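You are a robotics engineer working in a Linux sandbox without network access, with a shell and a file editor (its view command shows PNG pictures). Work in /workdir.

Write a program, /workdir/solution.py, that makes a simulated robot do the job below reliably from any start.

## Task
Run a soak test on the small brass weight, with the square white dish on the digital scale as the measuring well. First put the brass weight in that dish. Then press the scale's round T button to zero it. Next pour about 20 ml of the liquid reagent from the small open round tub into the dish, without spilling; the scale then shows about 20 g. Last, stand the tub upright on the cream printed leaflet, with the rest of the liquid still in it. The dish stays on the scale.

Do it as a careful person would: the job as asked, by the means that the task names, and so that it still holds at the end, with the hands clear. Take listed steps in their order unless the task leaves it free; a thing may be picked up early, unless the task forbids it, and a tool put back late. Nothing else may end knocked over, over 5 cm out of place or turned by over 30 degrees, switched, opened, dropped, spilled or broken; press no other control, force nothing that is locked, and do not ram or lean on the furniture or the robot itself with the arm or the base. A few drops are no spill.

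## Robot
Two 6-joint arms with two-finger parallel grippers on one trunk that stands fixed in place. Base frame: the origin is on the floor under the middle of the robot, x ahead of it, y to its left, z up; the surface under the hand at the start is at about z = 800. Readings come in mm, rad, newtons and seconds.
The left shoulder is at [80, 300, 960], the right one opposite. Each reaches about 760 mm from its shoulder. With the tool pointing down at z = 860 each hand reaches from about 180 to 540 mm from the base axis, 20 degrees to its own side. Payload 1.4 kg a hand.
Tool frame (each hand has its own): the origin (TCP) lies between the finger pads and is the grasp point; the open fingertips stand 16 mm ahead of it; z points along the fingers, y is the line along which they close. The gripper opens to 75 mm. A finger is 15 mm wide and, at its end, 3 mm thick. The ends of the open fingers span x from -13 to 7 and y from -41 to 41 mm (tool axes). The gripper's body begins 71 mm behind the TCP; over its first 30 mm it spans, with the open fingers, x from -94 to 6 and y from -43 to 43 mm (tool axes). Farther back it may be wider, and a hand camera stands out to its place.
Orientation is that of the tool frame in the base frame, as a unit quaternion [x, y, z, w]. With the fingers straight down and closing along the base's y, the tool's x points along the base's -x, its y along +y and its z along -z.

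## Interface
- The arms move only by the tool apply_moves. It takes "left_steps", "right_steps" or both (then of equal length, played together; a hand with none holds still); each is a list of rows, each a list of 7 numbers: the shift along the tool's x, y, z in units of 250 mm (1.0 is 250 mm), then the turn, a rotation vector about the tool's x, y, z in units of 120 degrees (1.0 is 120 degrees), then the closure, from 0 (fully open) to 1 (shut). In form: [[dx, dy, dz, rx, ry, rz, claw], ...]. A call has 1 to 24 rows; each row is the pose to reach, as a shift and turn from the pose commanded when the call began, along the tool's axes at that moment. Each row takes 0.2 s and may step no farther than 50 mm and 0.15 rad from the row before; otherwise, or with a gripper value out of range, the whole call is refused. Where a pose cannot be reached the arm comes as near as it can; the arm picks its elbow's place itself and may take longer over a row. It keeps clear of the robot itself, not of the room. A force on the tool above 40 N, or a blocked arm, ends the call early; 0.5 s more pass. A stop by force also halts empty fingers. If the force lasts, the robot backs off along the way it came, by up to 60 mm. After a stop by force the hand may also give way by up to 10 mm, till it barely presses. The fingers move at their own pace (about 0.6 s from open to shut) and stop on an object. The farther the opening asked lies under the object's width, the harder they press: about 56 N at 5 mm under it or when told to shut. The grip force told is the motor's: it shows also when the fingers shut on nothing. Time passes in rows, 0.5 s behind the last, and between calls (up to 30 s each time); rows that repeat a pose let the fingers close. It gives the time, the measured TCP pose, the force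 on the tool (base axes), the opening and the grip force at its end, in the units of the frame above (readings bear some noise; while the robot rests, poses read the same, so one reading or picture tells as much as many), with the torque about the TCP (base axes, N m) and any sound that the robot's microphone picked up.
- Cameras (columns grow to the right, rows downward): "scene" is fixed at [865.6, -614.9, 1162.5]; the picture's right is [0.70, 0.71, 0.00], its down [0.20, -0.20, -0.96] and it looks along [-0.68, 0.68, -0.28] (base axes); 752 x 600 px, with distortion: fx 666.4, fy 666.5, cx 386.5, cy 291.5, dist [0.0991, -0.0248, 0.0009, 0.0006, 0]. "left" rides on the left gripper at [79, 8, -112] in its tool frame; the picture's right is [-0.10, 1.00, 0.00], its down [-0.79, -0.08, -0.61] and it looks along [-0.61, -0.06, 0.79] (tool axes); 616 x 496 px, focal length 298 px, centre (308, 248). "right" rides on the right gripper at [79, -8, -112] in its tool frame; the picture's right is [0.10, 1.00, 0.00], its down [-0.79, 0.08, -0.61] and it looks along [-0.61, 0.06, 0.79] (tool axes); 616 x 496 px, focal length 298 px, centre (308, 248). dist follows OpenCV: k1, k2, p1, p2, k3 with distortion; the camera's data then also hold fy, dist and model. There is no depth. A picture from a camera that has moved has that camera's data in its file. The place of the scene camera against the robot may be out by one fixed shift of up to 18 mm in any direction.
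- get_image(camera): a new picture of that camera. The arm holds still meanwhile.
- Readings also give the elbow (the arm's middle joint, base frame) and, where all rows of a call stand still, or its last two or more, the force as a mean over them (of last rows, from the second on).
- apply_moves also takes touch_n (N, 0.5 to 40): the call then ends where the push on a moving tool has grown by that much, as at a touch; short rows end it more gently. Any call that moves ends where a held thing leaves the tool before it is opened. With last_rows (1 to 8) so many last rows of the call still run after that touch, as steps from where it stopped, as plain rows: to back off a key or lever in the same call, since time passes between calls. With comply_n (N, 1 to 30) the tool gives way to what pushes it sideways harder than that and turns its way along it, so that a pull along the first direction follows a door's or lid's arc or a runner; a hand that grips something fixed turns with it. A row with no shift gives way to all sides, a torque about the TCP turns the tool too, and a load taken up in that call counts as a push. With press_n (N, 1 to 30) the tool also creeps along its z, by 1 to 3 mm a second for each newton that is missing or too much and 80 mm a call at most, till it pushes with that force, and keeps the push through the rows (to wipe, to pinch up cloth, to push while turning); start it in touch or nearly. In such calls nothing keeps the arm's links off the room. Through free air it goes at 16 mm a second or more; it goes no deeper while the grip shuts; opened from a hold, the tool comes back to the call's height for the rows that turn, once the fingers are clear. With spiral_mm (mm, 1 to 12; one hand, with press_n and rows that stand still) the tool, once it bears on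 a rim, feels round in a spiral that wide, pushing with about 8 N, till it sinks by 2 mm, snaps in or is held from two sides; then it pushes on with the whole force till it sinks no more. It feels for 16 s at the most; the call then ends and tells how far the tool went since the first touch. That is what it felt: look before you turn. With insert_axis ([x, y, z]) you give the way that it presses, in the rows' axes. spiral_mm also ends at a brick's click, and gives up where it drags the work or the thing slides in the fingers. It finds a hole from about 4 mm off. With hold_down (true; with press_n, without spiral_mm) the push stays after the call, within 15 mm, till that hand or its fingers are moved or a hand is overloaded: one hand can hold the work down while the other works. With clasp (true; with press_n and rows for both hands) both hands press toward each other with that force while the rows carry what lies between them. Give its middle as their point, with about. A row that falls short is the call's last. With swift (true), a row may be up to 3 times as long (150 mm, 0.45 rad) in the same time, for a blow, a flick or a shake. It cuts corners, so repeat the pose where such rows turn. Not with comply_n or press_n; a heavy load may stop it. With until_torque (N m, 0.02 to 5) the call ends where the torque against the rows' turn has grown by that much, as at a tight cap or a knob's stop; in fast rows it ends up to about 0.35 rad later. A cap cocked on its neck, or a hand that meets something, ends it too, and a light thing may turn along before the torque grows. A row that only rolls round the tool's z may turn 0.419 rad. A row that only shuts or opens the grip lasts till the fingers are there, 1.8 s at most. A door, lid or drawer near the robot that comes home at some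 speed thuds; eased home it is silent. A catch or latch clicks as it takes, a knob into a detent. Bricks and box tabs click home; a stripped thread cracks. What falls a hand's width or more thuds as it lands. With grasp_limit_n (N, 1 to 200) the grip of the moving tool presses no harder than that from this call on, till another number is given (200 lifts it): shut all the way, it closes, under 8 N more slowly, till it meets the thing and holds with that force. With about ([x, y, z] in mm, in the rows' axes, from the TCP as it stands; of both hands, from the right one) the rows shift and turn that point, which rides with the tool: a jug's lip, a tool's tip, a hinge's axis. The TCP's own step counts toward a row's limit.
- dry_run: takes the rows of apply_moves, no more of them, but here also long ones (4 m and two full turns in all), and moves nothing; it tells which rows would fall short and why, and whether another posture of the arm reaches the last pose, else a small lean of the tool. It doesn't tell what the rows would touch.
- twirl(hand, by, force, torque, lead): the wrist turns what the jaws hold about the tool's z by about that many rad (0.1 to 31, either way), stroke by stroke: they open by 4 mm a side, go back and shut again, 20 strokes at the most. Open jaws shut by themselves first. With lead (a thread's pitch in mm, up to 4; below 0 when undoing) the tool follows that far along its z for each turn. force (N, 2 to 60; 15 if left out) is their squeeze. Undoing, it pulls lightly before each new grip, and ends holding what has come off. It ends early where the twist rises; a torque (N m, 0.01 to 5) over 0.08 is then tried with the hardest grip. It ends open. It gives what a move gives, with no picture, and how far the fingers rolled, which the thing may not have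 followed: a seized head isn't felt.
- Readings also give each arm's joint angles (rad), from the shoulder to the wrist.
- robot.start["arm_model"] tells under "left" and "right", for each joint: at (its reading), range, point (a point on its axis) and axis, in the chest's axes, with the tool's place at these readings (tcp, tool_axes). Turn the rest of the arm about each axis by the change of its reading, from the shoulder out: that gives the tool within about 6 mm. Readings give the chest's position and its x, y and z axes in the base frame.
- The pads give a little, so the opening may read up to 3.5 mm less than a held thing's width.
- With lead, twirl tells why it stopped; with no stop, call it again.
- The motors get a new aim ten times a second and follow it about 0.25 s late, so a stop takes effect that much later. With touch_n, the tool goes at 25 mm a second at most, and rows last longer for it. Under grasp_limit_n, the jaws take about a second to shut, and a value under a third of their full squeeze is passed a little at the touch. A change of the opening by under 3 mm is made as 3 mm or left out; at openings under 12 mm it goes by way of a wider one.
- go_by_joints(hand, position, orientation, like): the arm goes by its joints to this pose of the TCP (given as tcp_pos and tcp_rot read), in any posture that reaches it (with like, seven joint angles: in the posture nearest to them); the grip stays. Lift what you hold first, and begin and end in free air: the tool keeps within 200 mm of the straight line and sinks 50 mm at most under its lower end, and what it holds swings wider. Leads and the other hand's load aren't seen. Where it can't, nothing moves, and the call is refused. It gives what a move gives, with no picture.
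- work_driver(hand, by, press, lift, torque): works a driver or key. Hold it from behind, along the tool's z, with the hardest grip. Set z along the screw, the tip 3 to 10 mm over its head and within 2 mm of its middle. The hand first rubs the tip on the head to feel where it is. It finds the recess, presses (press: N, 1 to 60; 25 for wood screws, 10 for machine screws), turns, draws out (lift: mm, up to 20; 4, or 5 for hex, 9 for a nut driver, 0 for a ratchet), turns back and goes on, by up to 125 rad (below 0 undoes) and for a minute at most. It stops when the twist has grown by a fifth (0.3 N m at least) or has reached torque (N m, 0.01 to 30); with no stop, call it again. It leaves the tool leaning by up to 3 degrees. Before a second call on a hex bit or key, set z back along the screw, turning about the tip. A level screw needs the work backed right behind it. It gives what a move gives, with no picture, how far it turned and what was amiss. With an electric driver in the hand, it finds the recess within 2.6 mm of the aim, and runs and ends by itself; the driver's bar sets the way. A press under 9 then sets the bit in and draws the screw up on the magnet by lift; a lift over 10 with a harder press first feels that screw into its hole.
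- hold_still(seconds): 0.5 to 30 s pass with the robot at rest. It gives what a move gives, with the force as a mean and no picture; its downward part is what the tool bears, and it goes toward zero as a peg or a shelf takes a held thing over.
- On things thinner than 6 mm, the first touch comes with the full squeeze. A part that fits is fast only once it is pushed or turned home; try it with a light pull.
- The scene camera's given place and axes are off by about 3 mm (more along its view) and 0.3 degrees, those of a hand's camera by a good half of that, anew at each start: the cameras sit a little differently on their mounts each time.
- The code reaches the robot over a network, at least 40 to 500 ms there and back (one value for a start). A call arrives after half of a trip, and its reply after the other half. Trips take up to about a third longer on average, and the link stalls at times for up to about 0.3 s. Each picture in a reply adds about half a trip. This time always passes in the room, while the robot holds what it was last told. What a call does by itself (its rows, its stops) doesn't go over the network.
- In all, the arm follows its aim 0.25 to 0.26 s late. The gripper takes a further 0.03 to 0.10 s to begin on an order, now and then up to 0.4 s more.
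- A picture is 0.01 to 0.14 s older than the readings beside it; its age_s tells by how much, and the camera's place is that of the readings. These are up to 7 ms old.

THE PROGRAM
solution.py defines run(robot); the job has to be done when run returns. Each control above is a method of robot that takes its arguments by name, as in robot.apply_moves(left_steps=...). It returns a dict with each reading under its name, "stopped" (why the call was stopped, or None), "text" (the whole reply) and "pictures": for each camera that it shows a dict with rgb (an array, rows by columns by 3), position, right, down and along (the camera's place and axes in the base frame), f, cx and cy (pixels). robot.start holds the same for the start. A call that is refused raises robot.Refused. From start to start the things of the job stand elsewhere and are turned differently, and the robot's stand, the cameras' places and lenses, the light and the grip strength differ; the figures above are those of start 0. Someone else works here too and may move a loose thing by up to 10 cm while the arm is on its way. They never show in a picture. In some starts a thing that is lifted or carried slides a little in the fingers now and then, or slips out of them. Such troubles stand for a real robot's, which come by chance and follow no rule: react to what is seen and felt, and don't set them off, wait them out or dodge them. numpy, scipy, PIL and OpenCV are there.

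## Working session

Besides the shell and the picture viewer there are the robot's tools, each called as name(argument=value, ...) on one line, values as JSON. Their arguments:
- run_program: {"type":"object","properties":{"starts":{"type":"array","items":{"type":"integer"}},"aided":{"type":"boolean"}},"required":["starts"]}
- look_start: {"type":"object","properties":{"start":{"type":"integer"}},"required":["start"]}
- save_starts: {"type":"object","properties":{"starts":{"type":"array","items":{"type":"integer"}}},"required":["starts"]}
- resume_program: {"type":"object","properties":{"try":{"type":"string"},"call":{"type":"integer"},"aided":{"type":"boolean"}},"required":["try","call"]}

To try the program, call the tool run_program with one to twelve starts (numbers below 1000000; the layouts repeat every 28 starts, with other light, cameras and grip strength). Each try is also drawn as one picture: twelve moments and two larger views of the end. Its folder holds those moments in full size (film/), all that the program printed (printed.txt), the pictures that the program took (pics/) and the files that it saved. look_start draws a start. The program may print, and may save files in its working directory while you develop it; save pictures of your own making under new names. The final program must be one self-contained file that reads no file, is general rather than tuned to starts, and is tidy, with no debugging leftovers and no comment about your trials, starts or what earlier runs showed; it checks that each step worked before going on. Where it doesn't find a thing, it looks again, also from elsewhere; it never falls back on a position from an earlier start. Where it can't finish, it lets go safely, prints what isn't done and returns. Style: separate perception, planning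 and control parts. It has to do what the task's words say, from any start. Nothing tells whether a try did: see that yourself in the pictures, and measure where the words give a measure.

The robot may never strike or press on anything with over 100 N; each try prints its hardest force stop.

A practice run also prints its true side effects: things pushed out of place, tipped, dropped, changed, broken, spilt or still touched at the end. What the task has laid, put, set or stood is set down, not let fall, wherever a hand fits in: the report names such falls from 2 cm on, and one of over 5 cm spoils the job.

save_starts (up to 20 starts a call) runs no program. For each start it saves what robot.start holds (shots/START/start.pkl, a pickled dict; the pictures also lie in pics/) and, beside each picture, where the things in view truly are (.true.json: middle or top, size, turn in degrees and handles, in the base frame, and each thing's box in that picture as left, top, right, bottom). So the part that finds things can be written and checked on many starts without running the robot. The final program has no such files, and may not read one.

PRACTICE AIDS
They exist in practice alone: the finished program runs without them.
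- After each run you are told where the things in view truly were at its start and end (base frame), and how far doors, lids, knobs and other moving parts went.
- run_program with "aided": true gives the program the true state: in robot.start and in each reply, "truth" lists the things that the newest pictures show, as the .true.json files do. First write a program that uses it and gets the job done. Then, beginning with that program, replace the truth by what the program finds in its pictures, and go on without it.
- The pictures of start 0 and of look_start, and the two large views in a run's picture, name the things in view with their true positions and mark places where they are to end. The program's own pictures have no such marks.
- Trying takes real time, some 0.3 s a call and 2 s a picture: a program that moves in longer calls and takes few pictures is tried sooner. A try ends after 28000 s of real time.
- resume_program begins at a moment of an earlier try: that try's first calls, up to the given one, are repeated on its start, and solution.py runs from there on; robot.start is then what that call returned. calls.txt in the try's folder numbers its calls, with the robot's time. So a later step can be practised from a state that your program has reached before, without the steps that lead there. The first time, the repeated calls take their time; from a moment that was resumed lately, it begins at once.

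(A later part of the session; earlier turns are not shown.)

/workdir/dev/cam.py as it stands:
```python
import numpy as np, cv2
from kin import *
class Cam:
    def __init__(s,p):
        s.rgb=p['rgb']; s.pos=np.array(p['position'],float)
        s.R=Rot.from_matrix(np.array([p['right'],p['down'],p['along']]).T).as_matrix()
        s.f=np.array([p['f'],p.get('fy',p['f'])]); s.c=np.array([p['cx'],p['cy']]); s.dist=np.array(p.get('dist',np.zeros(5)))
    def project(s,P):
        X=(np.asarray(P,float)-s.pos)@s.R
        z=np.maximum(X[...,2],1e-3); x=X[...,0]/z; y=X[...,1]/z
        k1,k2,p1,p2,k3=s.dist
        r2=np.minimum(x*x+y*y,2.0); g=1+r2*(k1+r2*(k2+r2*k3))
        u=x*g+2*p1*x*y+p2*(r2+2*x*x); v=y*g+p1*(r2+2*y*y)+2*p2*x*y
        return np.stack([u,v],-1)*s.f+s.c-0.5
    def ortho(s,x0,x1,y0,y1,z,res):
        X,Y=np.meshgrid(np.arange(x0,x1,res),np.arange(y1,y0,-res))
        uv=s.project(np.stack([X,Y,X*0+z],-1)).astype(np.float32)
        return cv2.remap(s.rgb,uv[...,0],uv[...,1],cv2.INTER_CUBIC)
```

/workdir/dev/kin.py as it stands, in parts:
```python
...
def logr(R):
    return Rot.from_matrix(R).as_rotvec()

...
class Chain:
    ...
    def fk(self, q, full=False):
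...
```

View /workdir/pics/m.png

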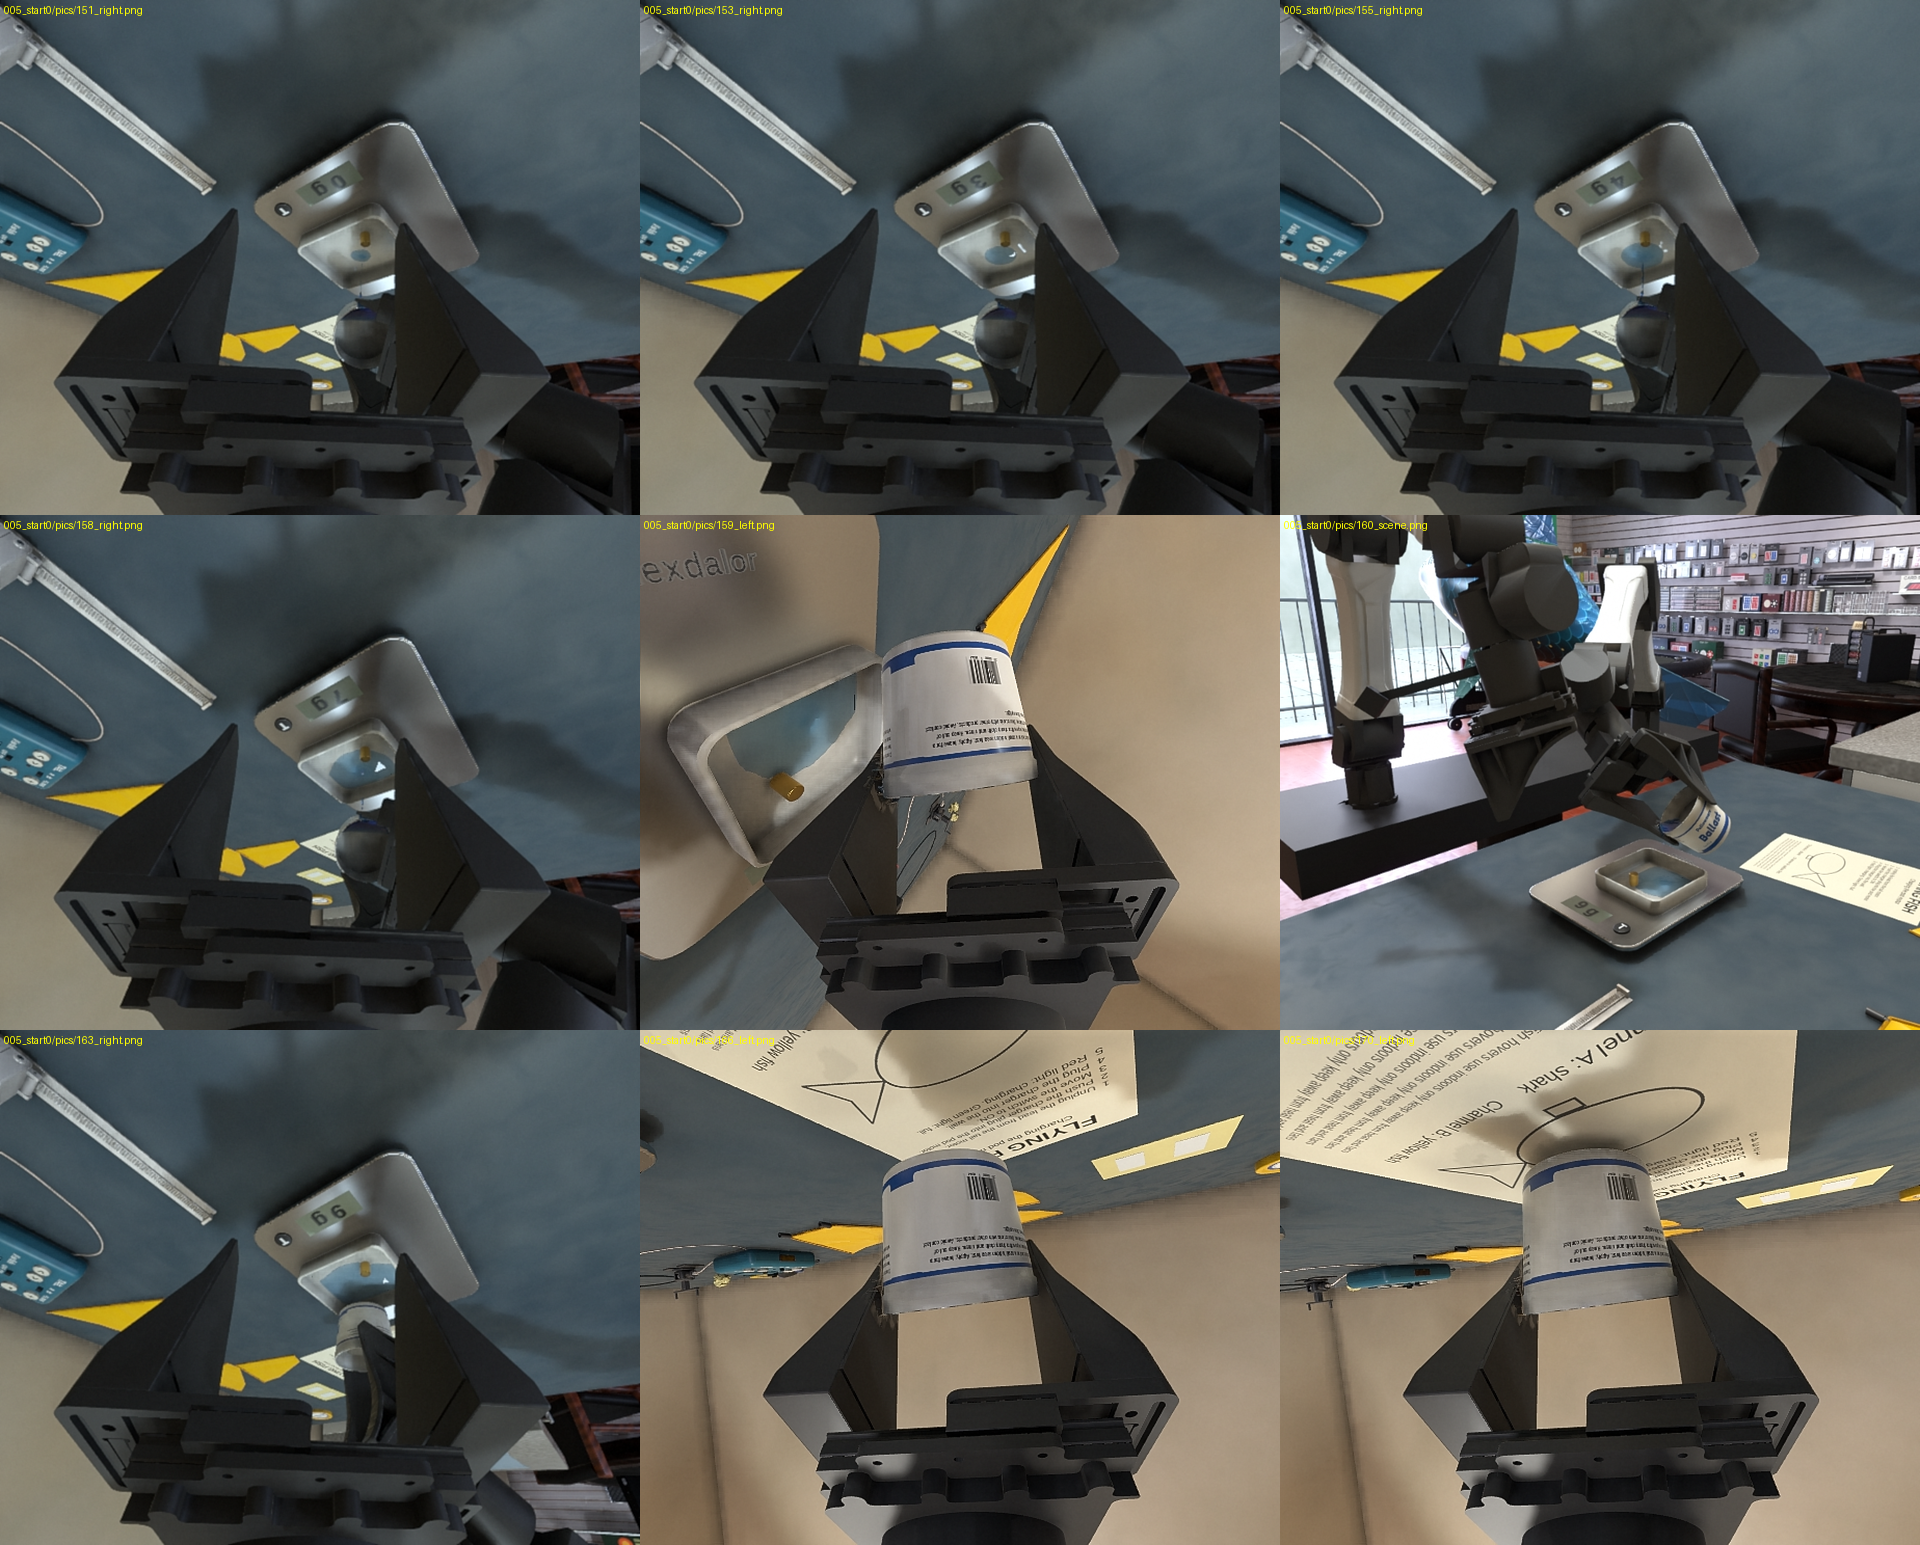

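```bash
cd /workdir/dev; cat > v1.py <<'E'
from fit1 import *
import glob
rows=[]
for run in sorted(glob.glob('../runs/006_start*')):
    L=pickle.load(open(run+'/log.pkl','rb')); T={t['name']:t for t in L[0]['truth']}
    w=np.array(T['brass ballast weight']['centre']); row=[]
    pics=[Cam(l['pictures']['right']) for l in L if l['tag']=='pic' and 'right' in l['pictures']]
    for c in [pics[0],pics[-1],Cam(L[0]['pictures']['scene'])]:
        u=c.project(w); 
        if not (0<u[0]<c.rgb.shape[1] and -20<u[1]<c.rgb.shape[0]): row.append(np.zeros((160,160,3),np.uint8)); continue
        f=c.rgb.astype(float); s=cv2.GaussianBlur(np.log((f[...,0]+f[...,1]+10)/(2*f[...,2]+10)),(0,0),2)
        Y,X=np.mgrid[:s.shape[0],:s.shape[1]]; s[np.hypot(X-u[0],Y-u[1])>40]=-9
        y,x=np.unravel_index(s.argmax(),s.shape)
        row.append(cv2.resize(cv2.getRectSubPix(c.rgb,(40,40),(float(x),float(y))),(160,160),interpolation=cv2.INTER_NEAREST))
    rows.append(np.vstack(row))
im=np.hstack(rows)
L=pickle.load(open('../runs/006_start105/log.pkl','rb'))
o=[]
for run in ['105','109']:
  L=pickle.load(open(f'../runs/006_start{run}/log.pkl','rb'))
  o.append(Cam(L[0]['pictures']['scene']).ortho(100,1060,-560,440,800,1.0))
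cv2.imwrite('../pics/m.png',np.vstack([im,np.hstack(o)])[...,::-1])
print([(t['name'],t['centre'],t.get('size')) for t in L[0]['truth']])
E
python3 v1.py
```

```text
[('brass ballast weight', [350.0, -350.0, 807.0], [11.0, 11.0, 14.0]), ('parts dish', [520.0, -150.0, 829.0], [100.0, 100.0, 22.0]), ('kitchen scale tare button', [555.0, -236.0, 819.0], None), ('ballast tub', [379.0, 129.0, 829.0], [67.0, 67.0, 57.0]), ('instruction leaflet', [640.0, 90.0, 800.0], None), ('kitchen scale', [500.0, -150.0, 809.0], [170.0, 220.0, 18.0]), ('toothed track', [610.0, -465.0, 802.0], None), ('sponge', [740.0, 560.0, 876.0], None), ('sticky tab', [827.0, 222.0, 801.0], [40.0, 22.0, 0.0])]
```

View /workdir/pics/m.png

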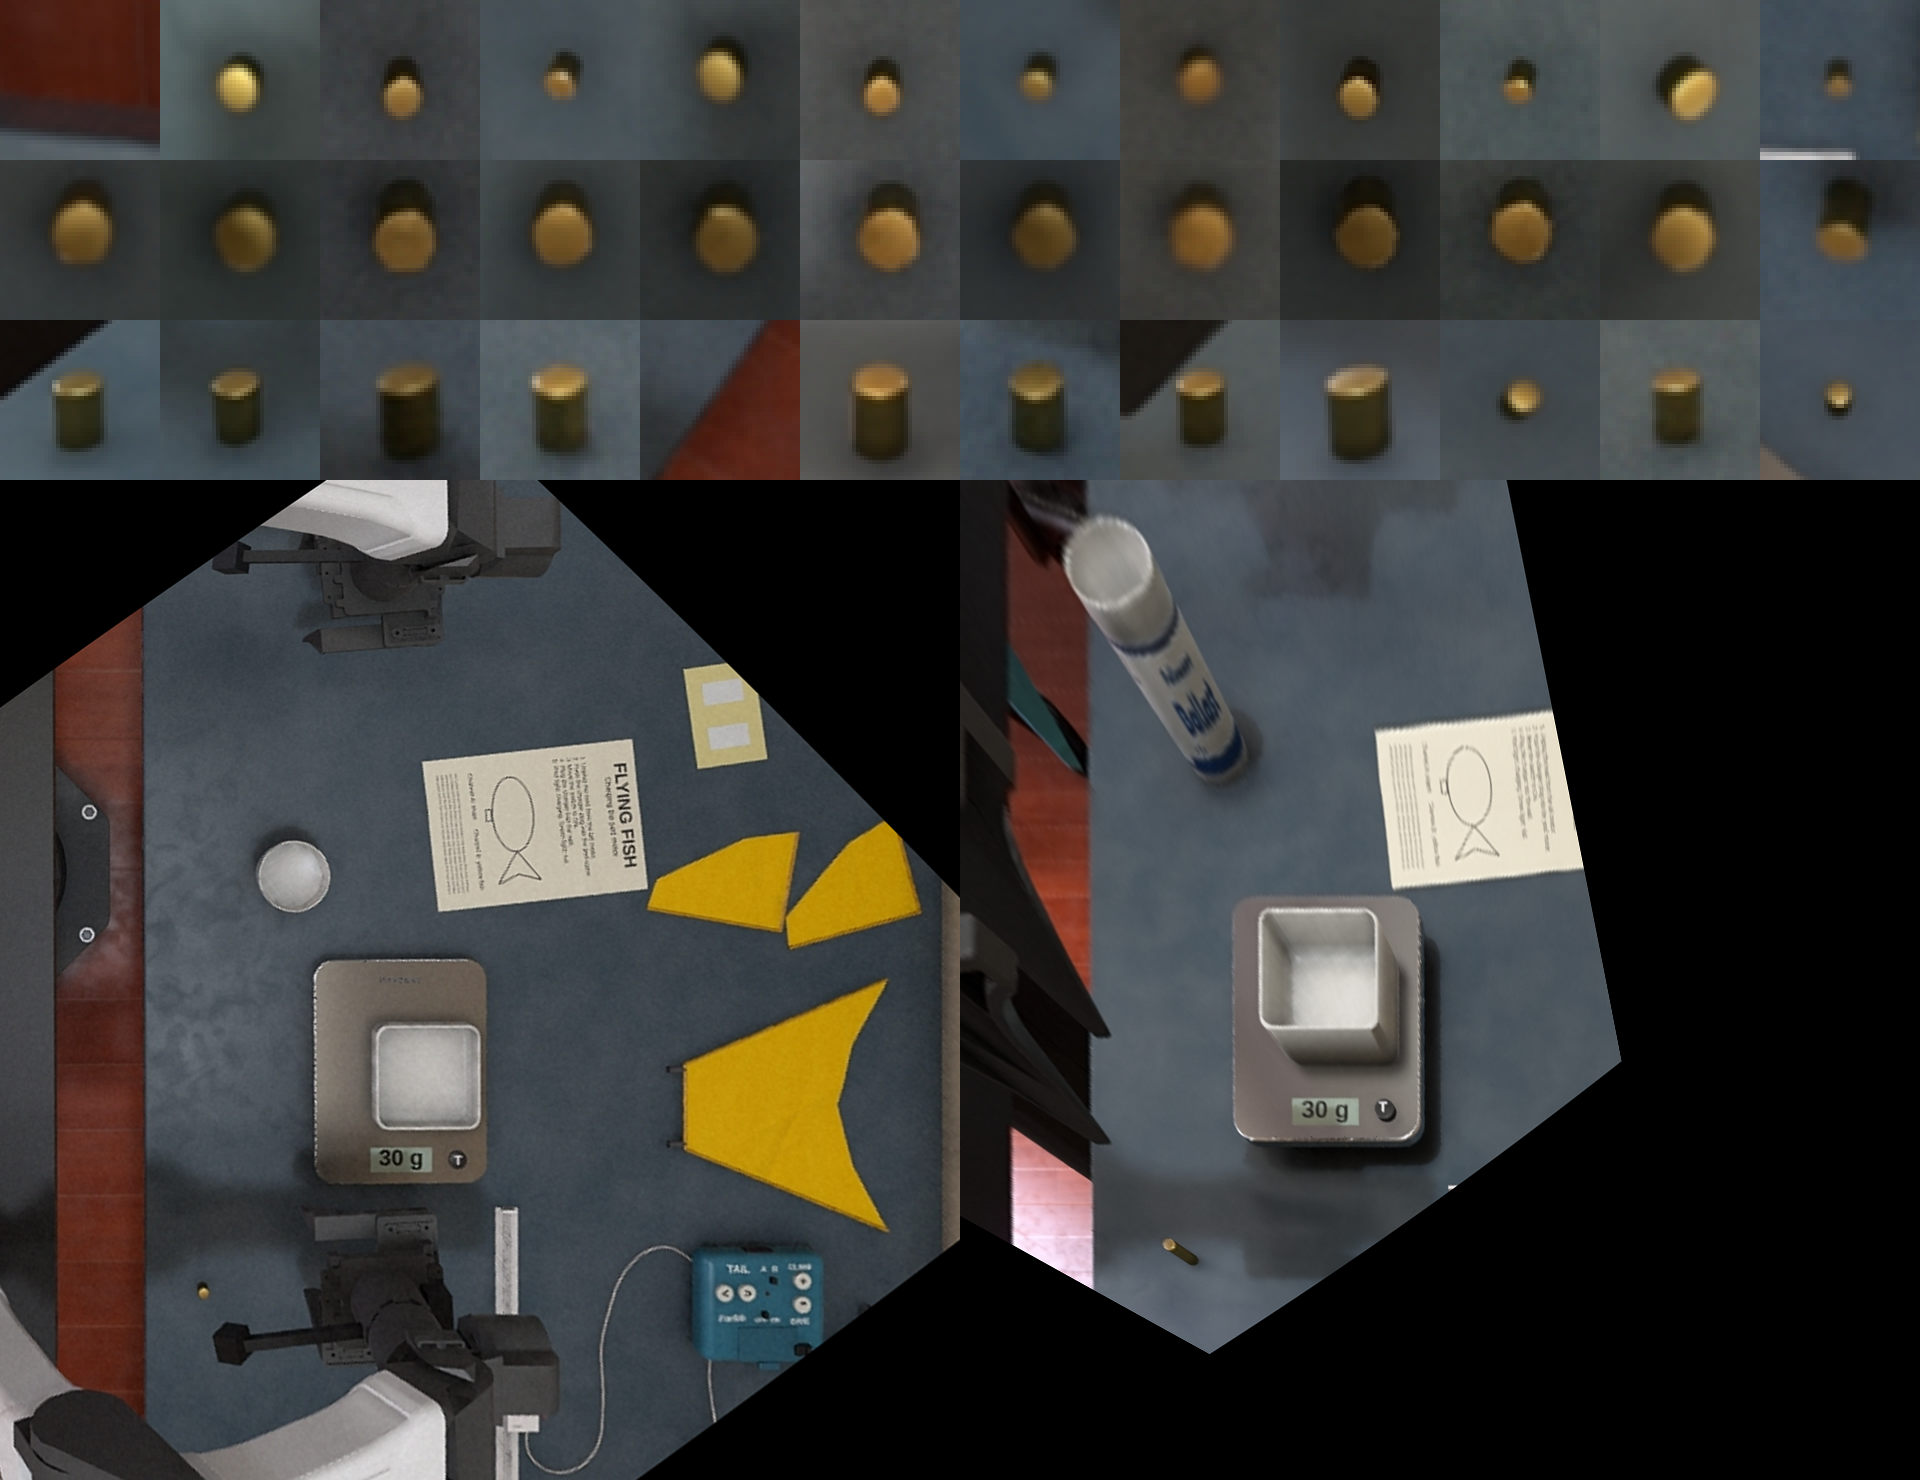

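```bash
cd /workdir/dev; cat > jerr2.py <<'E'
from kin import *
import sys,glob
np.set_printoptions(suppress=True,linewidth=200,precision=1)
for run in sorted(glob.glob('../runs/006_start*')):
  L=pickle.load(open(run+'/log.pkl','rb'))
  C={s:Chain(L[0],s) for s in ['left','right']}
  prev={s:C[s].at for s in C}; E={s:[] for s in C}
  for l in L:
    if l['tag']!='move': continue
    s=l['side']; c=C[s]; q=np.array(l[s+'_joint angles'])[c.USED]
    p,R,P,W=c.fk(q,True)
    m=np.array(l[s+'_tcp_pos']); M=Rot.from_quat(l[s+'_tcp_rot']).as_matrix()
    J=np.vstack([np.cross(W,p-P).T,W.T])
    e=np.linalg.solve(J,np.r_[l['cmd'][0]-m,logr(l['cmd'][1]@M.T)])
    E[s].append((e*1000,q-prev[s])); prev[s]=q
  for s in E:
    e=np.array([a for a,b in E[s]]); dq=np.array([b for a,b in E[s]]); o=[]
    for j in range(6):
        k=np.abs(dq[:,j])>0.04; A=np.c_[np.sign(dq[k,j]),np.ones(k.sum())]
        x=np.linalg.lstsq(A,e[k,j],rcond=None)[0]; o.append((x[0],x[1],(e[k,j]-A@x).std()))
    o=np.array(o); print(run[-3:],s[0],'band',o[:,0],'bias',o[:,1],'res',o[:,2])
E
python3 jerr2.py
cat > tips.py <<'E'
from cam import *
ims=[]
for s in range(16):
    st=pickle.load(open(f'../shots/{s}/start.pkl','rb'))
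    for side in ['right']:
        c=Cam(st['pictures'][side]); p=np.array(st[side+'_tcp_pos']); R=Rot.from_quat(st[side+'_tcp_rot']).as_matrix(); w=st[side+'_width']/2
        row=[]
        for sg in (-1,1):
            u0=np.round(c.project(p+R@[0,sg*w,16])).astype(int)
            im=cv2.resize(np.clip(c.rgb[u0[1]-15:u0[1]+25,u0[0]-20:u0[0]+20]*2.0,0,255).astype(np.uint8),None,fx=6,fy=6,interpolation=cv2.INTER_NEAREST)
            for P in [(4,sg*w,16),(-6,sg*w,16),(4,sg*(w+3),16),(6,sg*w,0)]:
                u=(c.project(p+R@P)-u0+[20.5,15.5])*6; cv2.circle(im,tuple(int(a) for a in u),2,(255,0,0),-1)
            row.append(im)
        ims.append(np.hstack(row))
    if s<3: print((c.pos-p)@R, R.T@c.R[:,2],c.f)
cv2.imwrite('../pics/m.png',np.vstack([np.hstack(ims[i:i+4]) for i in range(0,16,4)])[...,::-1])
E
python3 tips.py
```

```text
101 l band [  7.    2.  -10.8   6.2  12.2  11.3] bias [ -5.5  18.6 -37.5   9.6 -16.7 -18. ] res [ 2.2 28.5 59.3 32.4  8.7  7.4]
101 r band [ 3.1 10.7  7.9  2.3  5.9  5.5] bias [-1.3  0.5 -2.5 -1.6  0.3 -2.4] res [ 2.8  7.3 14.6  4.8  3.4  2.8]
102 l band [-1.  22.9 28.8 18.7  4.3  6.7] bias [  0.2   9.8 -21.1  11.6   0.6   1. ] res [ 1.8 34.3 63.9 33.9  1.4  3.1]
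102 r band [ 4.  11.8 11.6  3.9  6.4  7.9] bias [-2.6  0.7 -0.8  2.6 -3.2 -1.6] res [3.1 2.8 6.1 8.4 3.1 4. ]
103 l band [ 5.6 13.3  9.4  8.6  7.7  8. ] bias [ 0.7  3.4 -7.1  3.5  0.5 -1.5] res [ 1.4  8.2 12.9  7.3  0.3  1.6]
103 r band [-0.4  7.5  6.   5.7  4.2  1.8] bias [ 1.2  0.1  1.8 -2.7  1.7  1.7] res [4.2 5.8 9.4 2.8 3.  5.1]
104 l band [ 3.9 10.6  8.4  7.6  5.   8.3] bias [ 1.4  1.  -4.1 -0.4 -0.7 -2. ] res [ 1.4  5.2 10.5  5.5  1.6  2.4]
104 r band [3.8 7.4 6.6 5.9 5.9 3.7] bias [ 0.6  1.8 -1.1 -0.8  1.7  1.3] res [1.7 7.  8.8 3.5 2.3 2.7]
105 l band [ 7.2 17.  21.1 14.2  5.7  8.2] bias [  1.7  11.3 -22.8  12.2   4.6   4.4] res [ 3.4 31.8 61.3 33.8  2.4  6.4]
105 r band [4.  6.7 6.6 4.8 5.9 4. ] bias [ 1.4 -1.2  2.  -4.   1.9  0.3] res [4.7 5.6 8.4 7.3 2.6 4. ]
106 l band [3.8 9.  5.3 4.1 4.7 5. ] bias [ 0.5  0.8 -1.8  0.  -0.9  0.6] res [1.5 5.8 9.5 5.  4.  1.2]
106 r band [4.8 8.  6.5 5.4 8.9 6.4] bias [-0.1 -0.9 -0.7 -2.5 -0.1 -0.1] res [2.3 3.6 4.8 2.6 2.6 2.7]
107 l band [ 2.6 10.5  5.3  4.7  4.9  4.5] bias [  1.7   3.4 -10.    5.6   0.3  -2.1] res [1.7 4.  9.1 4.  0.1 0.6]
107 r band [4.9 7.1 4.5 4.9 5.4 6. ] bias [ 0.4 -2.   0.8 -0.1 -1.1  0.6] res [2.7 4.4 5.  3.  2.4 2.4]
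108 l band [ 1.3 26.3 39.2 19.8  4.9  5.4] bias [ -3.   20.4 -39.4  21.   -1.1   1.2] res [  5.   57.  104.8  53.8   2.1   1.5]
108 r band [2.6 9.3 8.8 4.  7.3 5.8] bias [-2.5  0.1 -5.5  2.4 -0.6 -2.3] res [3.2 4.8 6.8 6.1 2.6 2.4]
109 l band [ 2.7 18.9 21.7 17.1  4.3  5.5] bias [ -0.6   4.1 -15.1   7.5   0.5  -0.2] res [ 2.3 23.9 37.1 24.9  1.2  1.6]
109 r band [4.4 9.  6.9 3.6 4.3 6.6] bias [ 1.  -2.8  0.7 -0.4  0.1 -0.5] res [2.8 3.  4.8 3.6 2.2 2.4]
110 l band [ 2.  17.6 14.6 11.9  6.8  4.9] bias [ -0.2   4.5 -13.4   2.4  -1.9   0.2] res [ 0.9 23.  42.6 20.   1.5  0. ]
110 r band [ 4.  10.8  8.6  6.4  7.7  4.9] bias [ 2.6 -0.6 -1.6  0.3  1.8  0.5] res [2.2 3.9 4.6 3.5 2.9 2.2]
111 l band [3.1 9.5 8.5 7.  4.4 5.2] bias [ 0.3  0.3 -5.8  4.   1.  -1. ] res [ 2.8  7.2 12.9  8.6  1.   2.1]
111 r band [3.5 9.6 7.7 5.3 3.6 2.7] bias [ 1.1  1.  -2.2 -1.3 -2.4 -0.7] res [4.  7.1 6.8 5.3 1.2 4.1]
113 l band [ 0.1  2.2 -1.2  7.5  6.6  6.6] bias [-2.8  7.2 -9.5 -0.8 -5.7 -0.7] res [2.7 3.2 6.4 4.6 1.3 3.8]
113 r band [2.9 9.8 9.5 6.7 3.5 5.4] bias [-0.8  0.  -0.7 -4.6 -2.3 -1. ] res [1.8 7.2 9.5 4.  2.1 2.8]
[  79.4          -7.52598517 -112.98517401] [-0.60814992  0.05733456  0.79174897] [297.9 297.9]
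[  78.62177043   -8.213851   -112.50093273] [-0.60830815  0.06052417  0.79138993] [297.9 297.9]
[  79.43703924   -7.73799001 -112.41272307] [-0.61007315  0.06091461  0.7900001 ] [297.9 297.9]
```

View /workdir/pics/m.png

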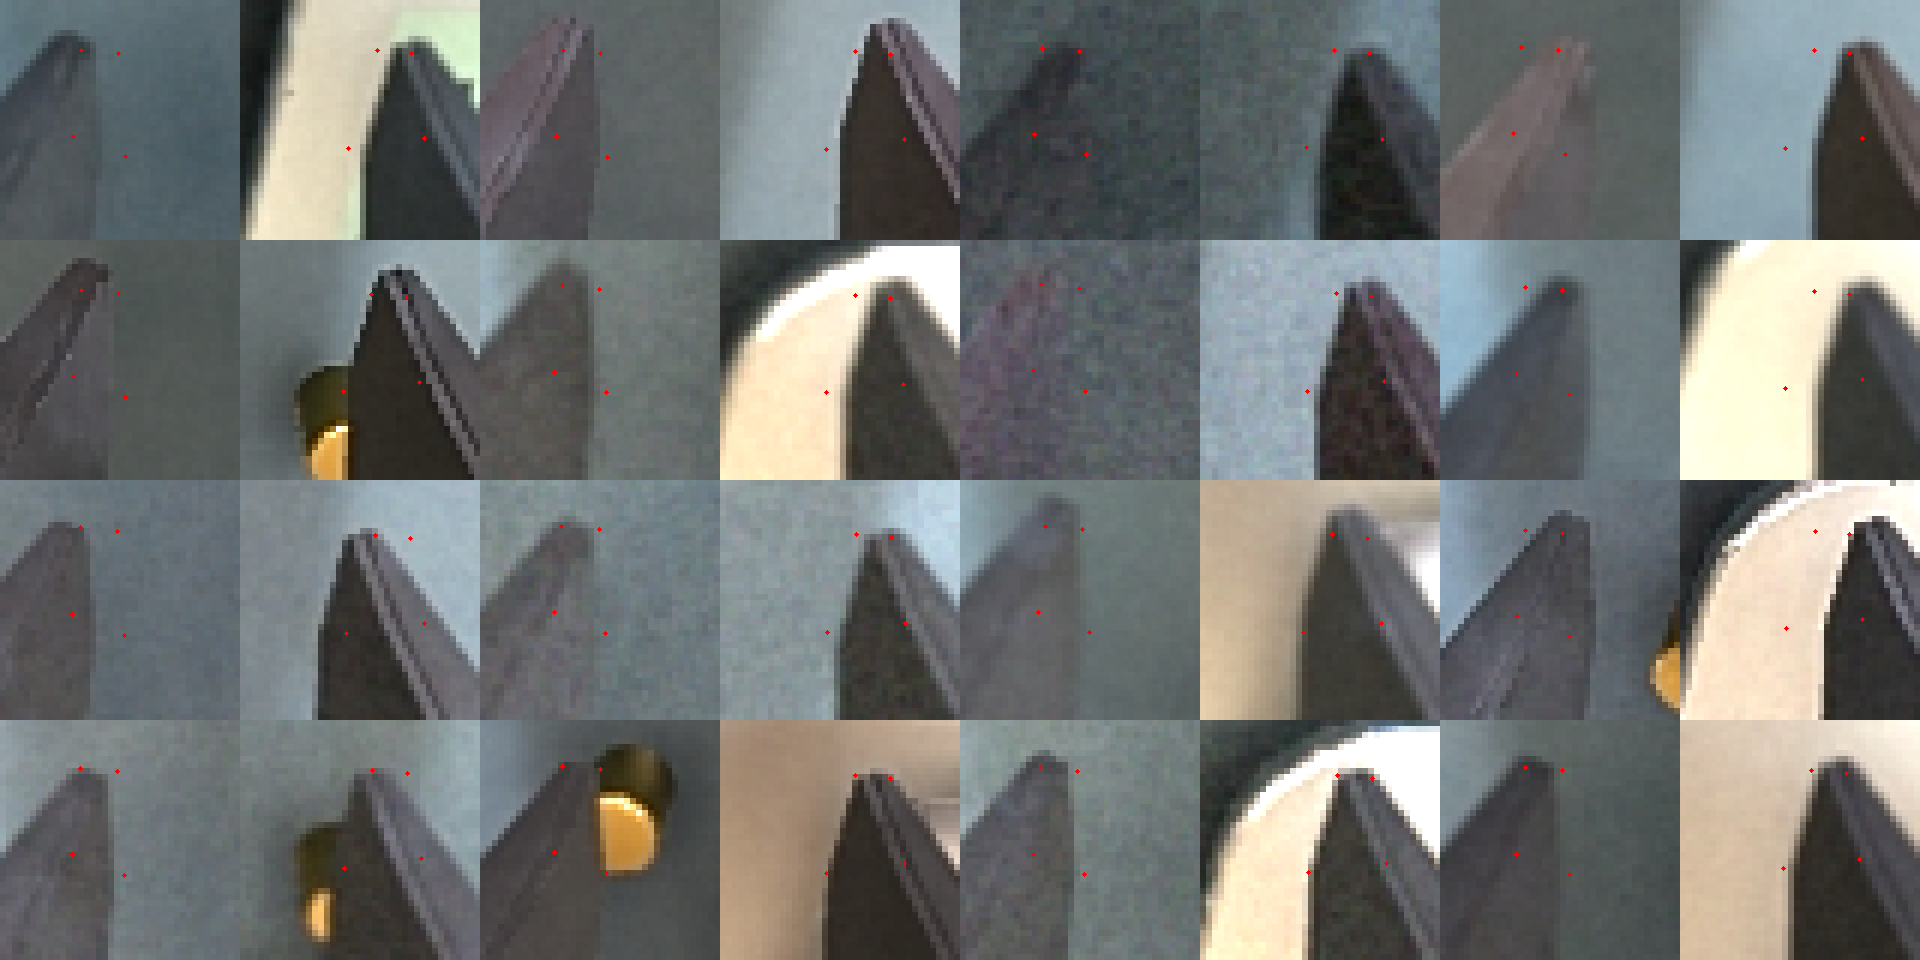

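View /workdir/pics/m.png

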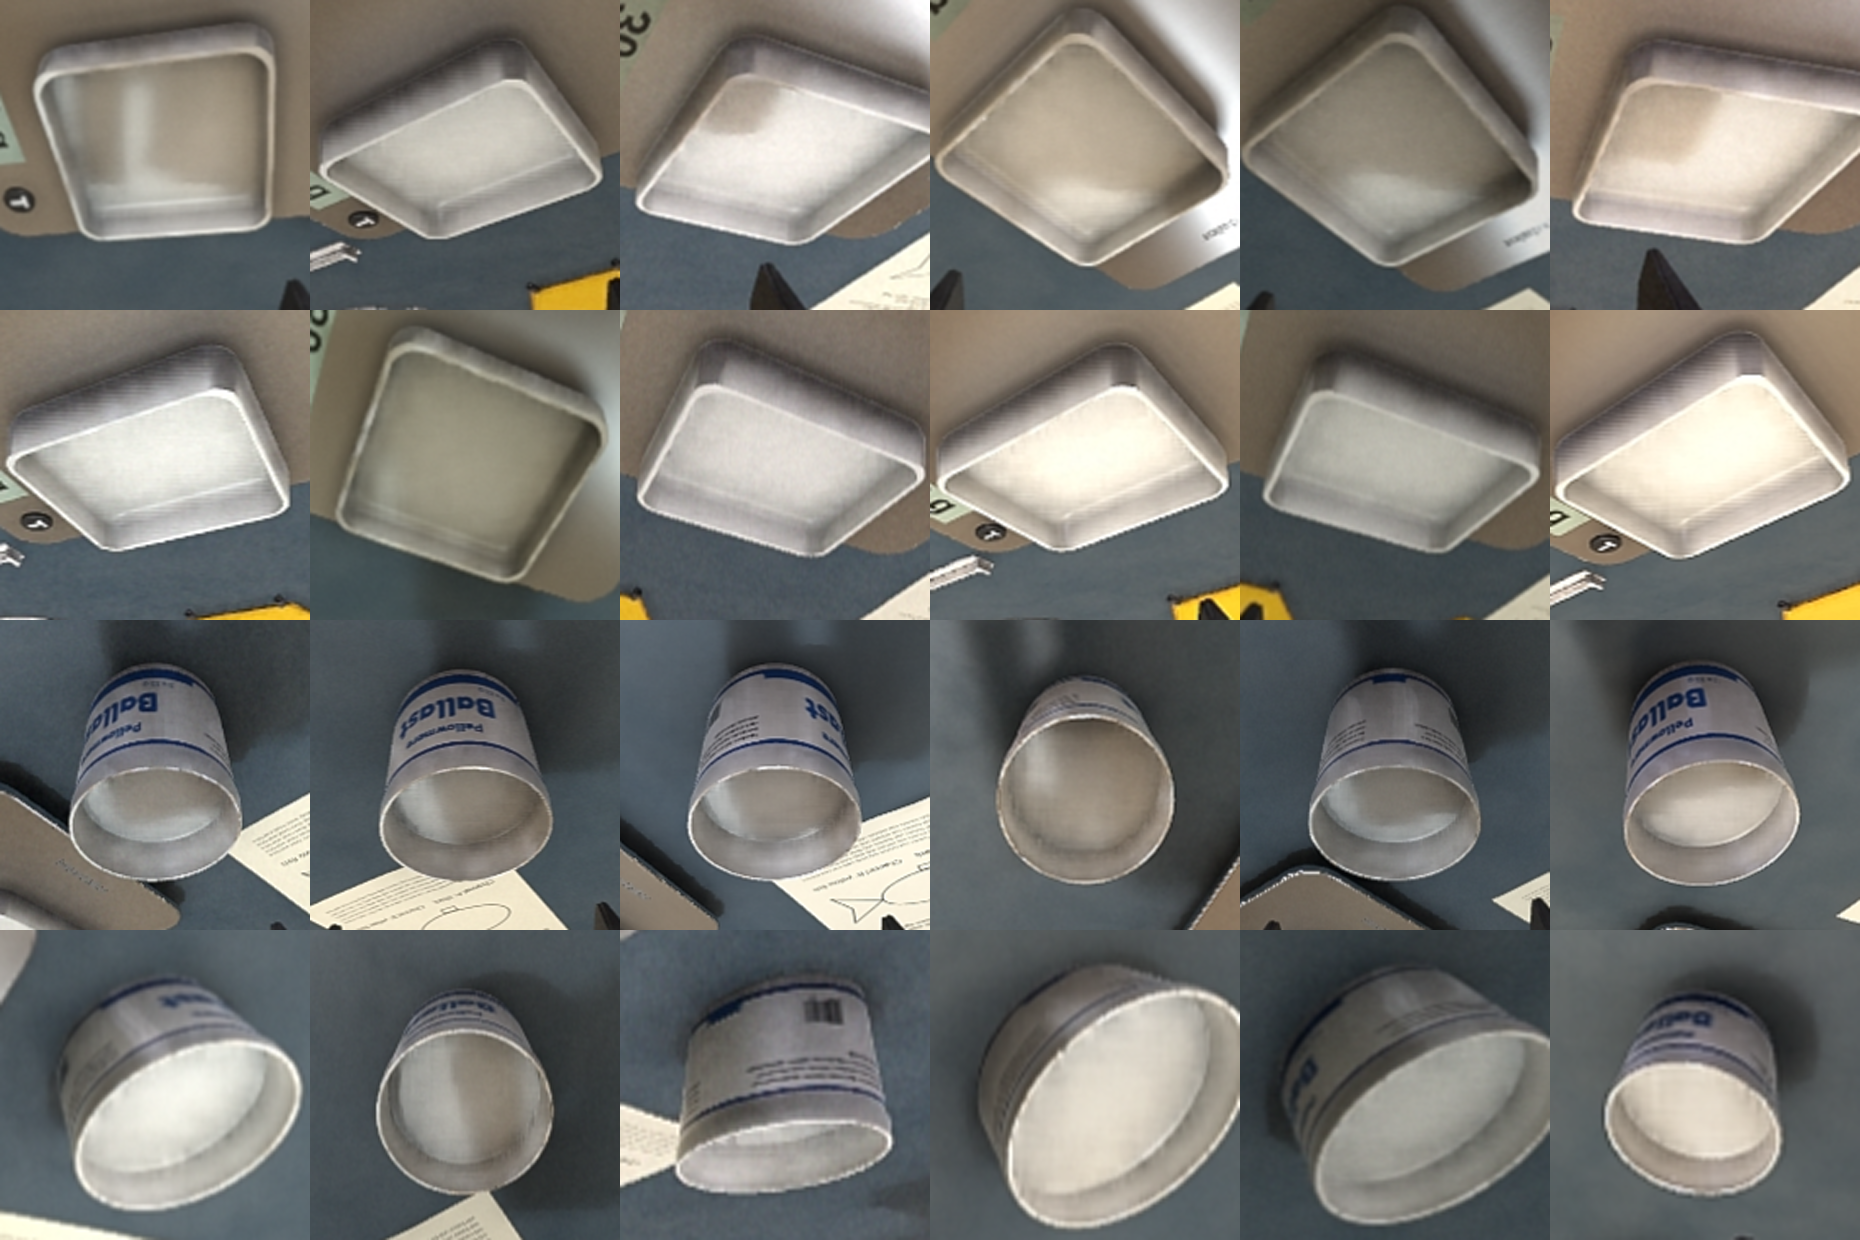

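```bash
cd /workdir; python3 - <<'E'
import cv2,numpy as np
ims=[]
for n in ['072','076','080','086','089','177']:
    im=cv2.imread(f'runs/005_start0/pics/{n}_left.png')[20:330,150:460]
    ims.append(cv2.resize(im,None,fx=2,fy=2,interpolation=cv2.INTER_CUBIC))
cv2.imwrite('pics/m.png',np.vstack([np.hstack(ims[:3]),np.hstack(ims[3:])]))
E
```

```text
(no output)
```

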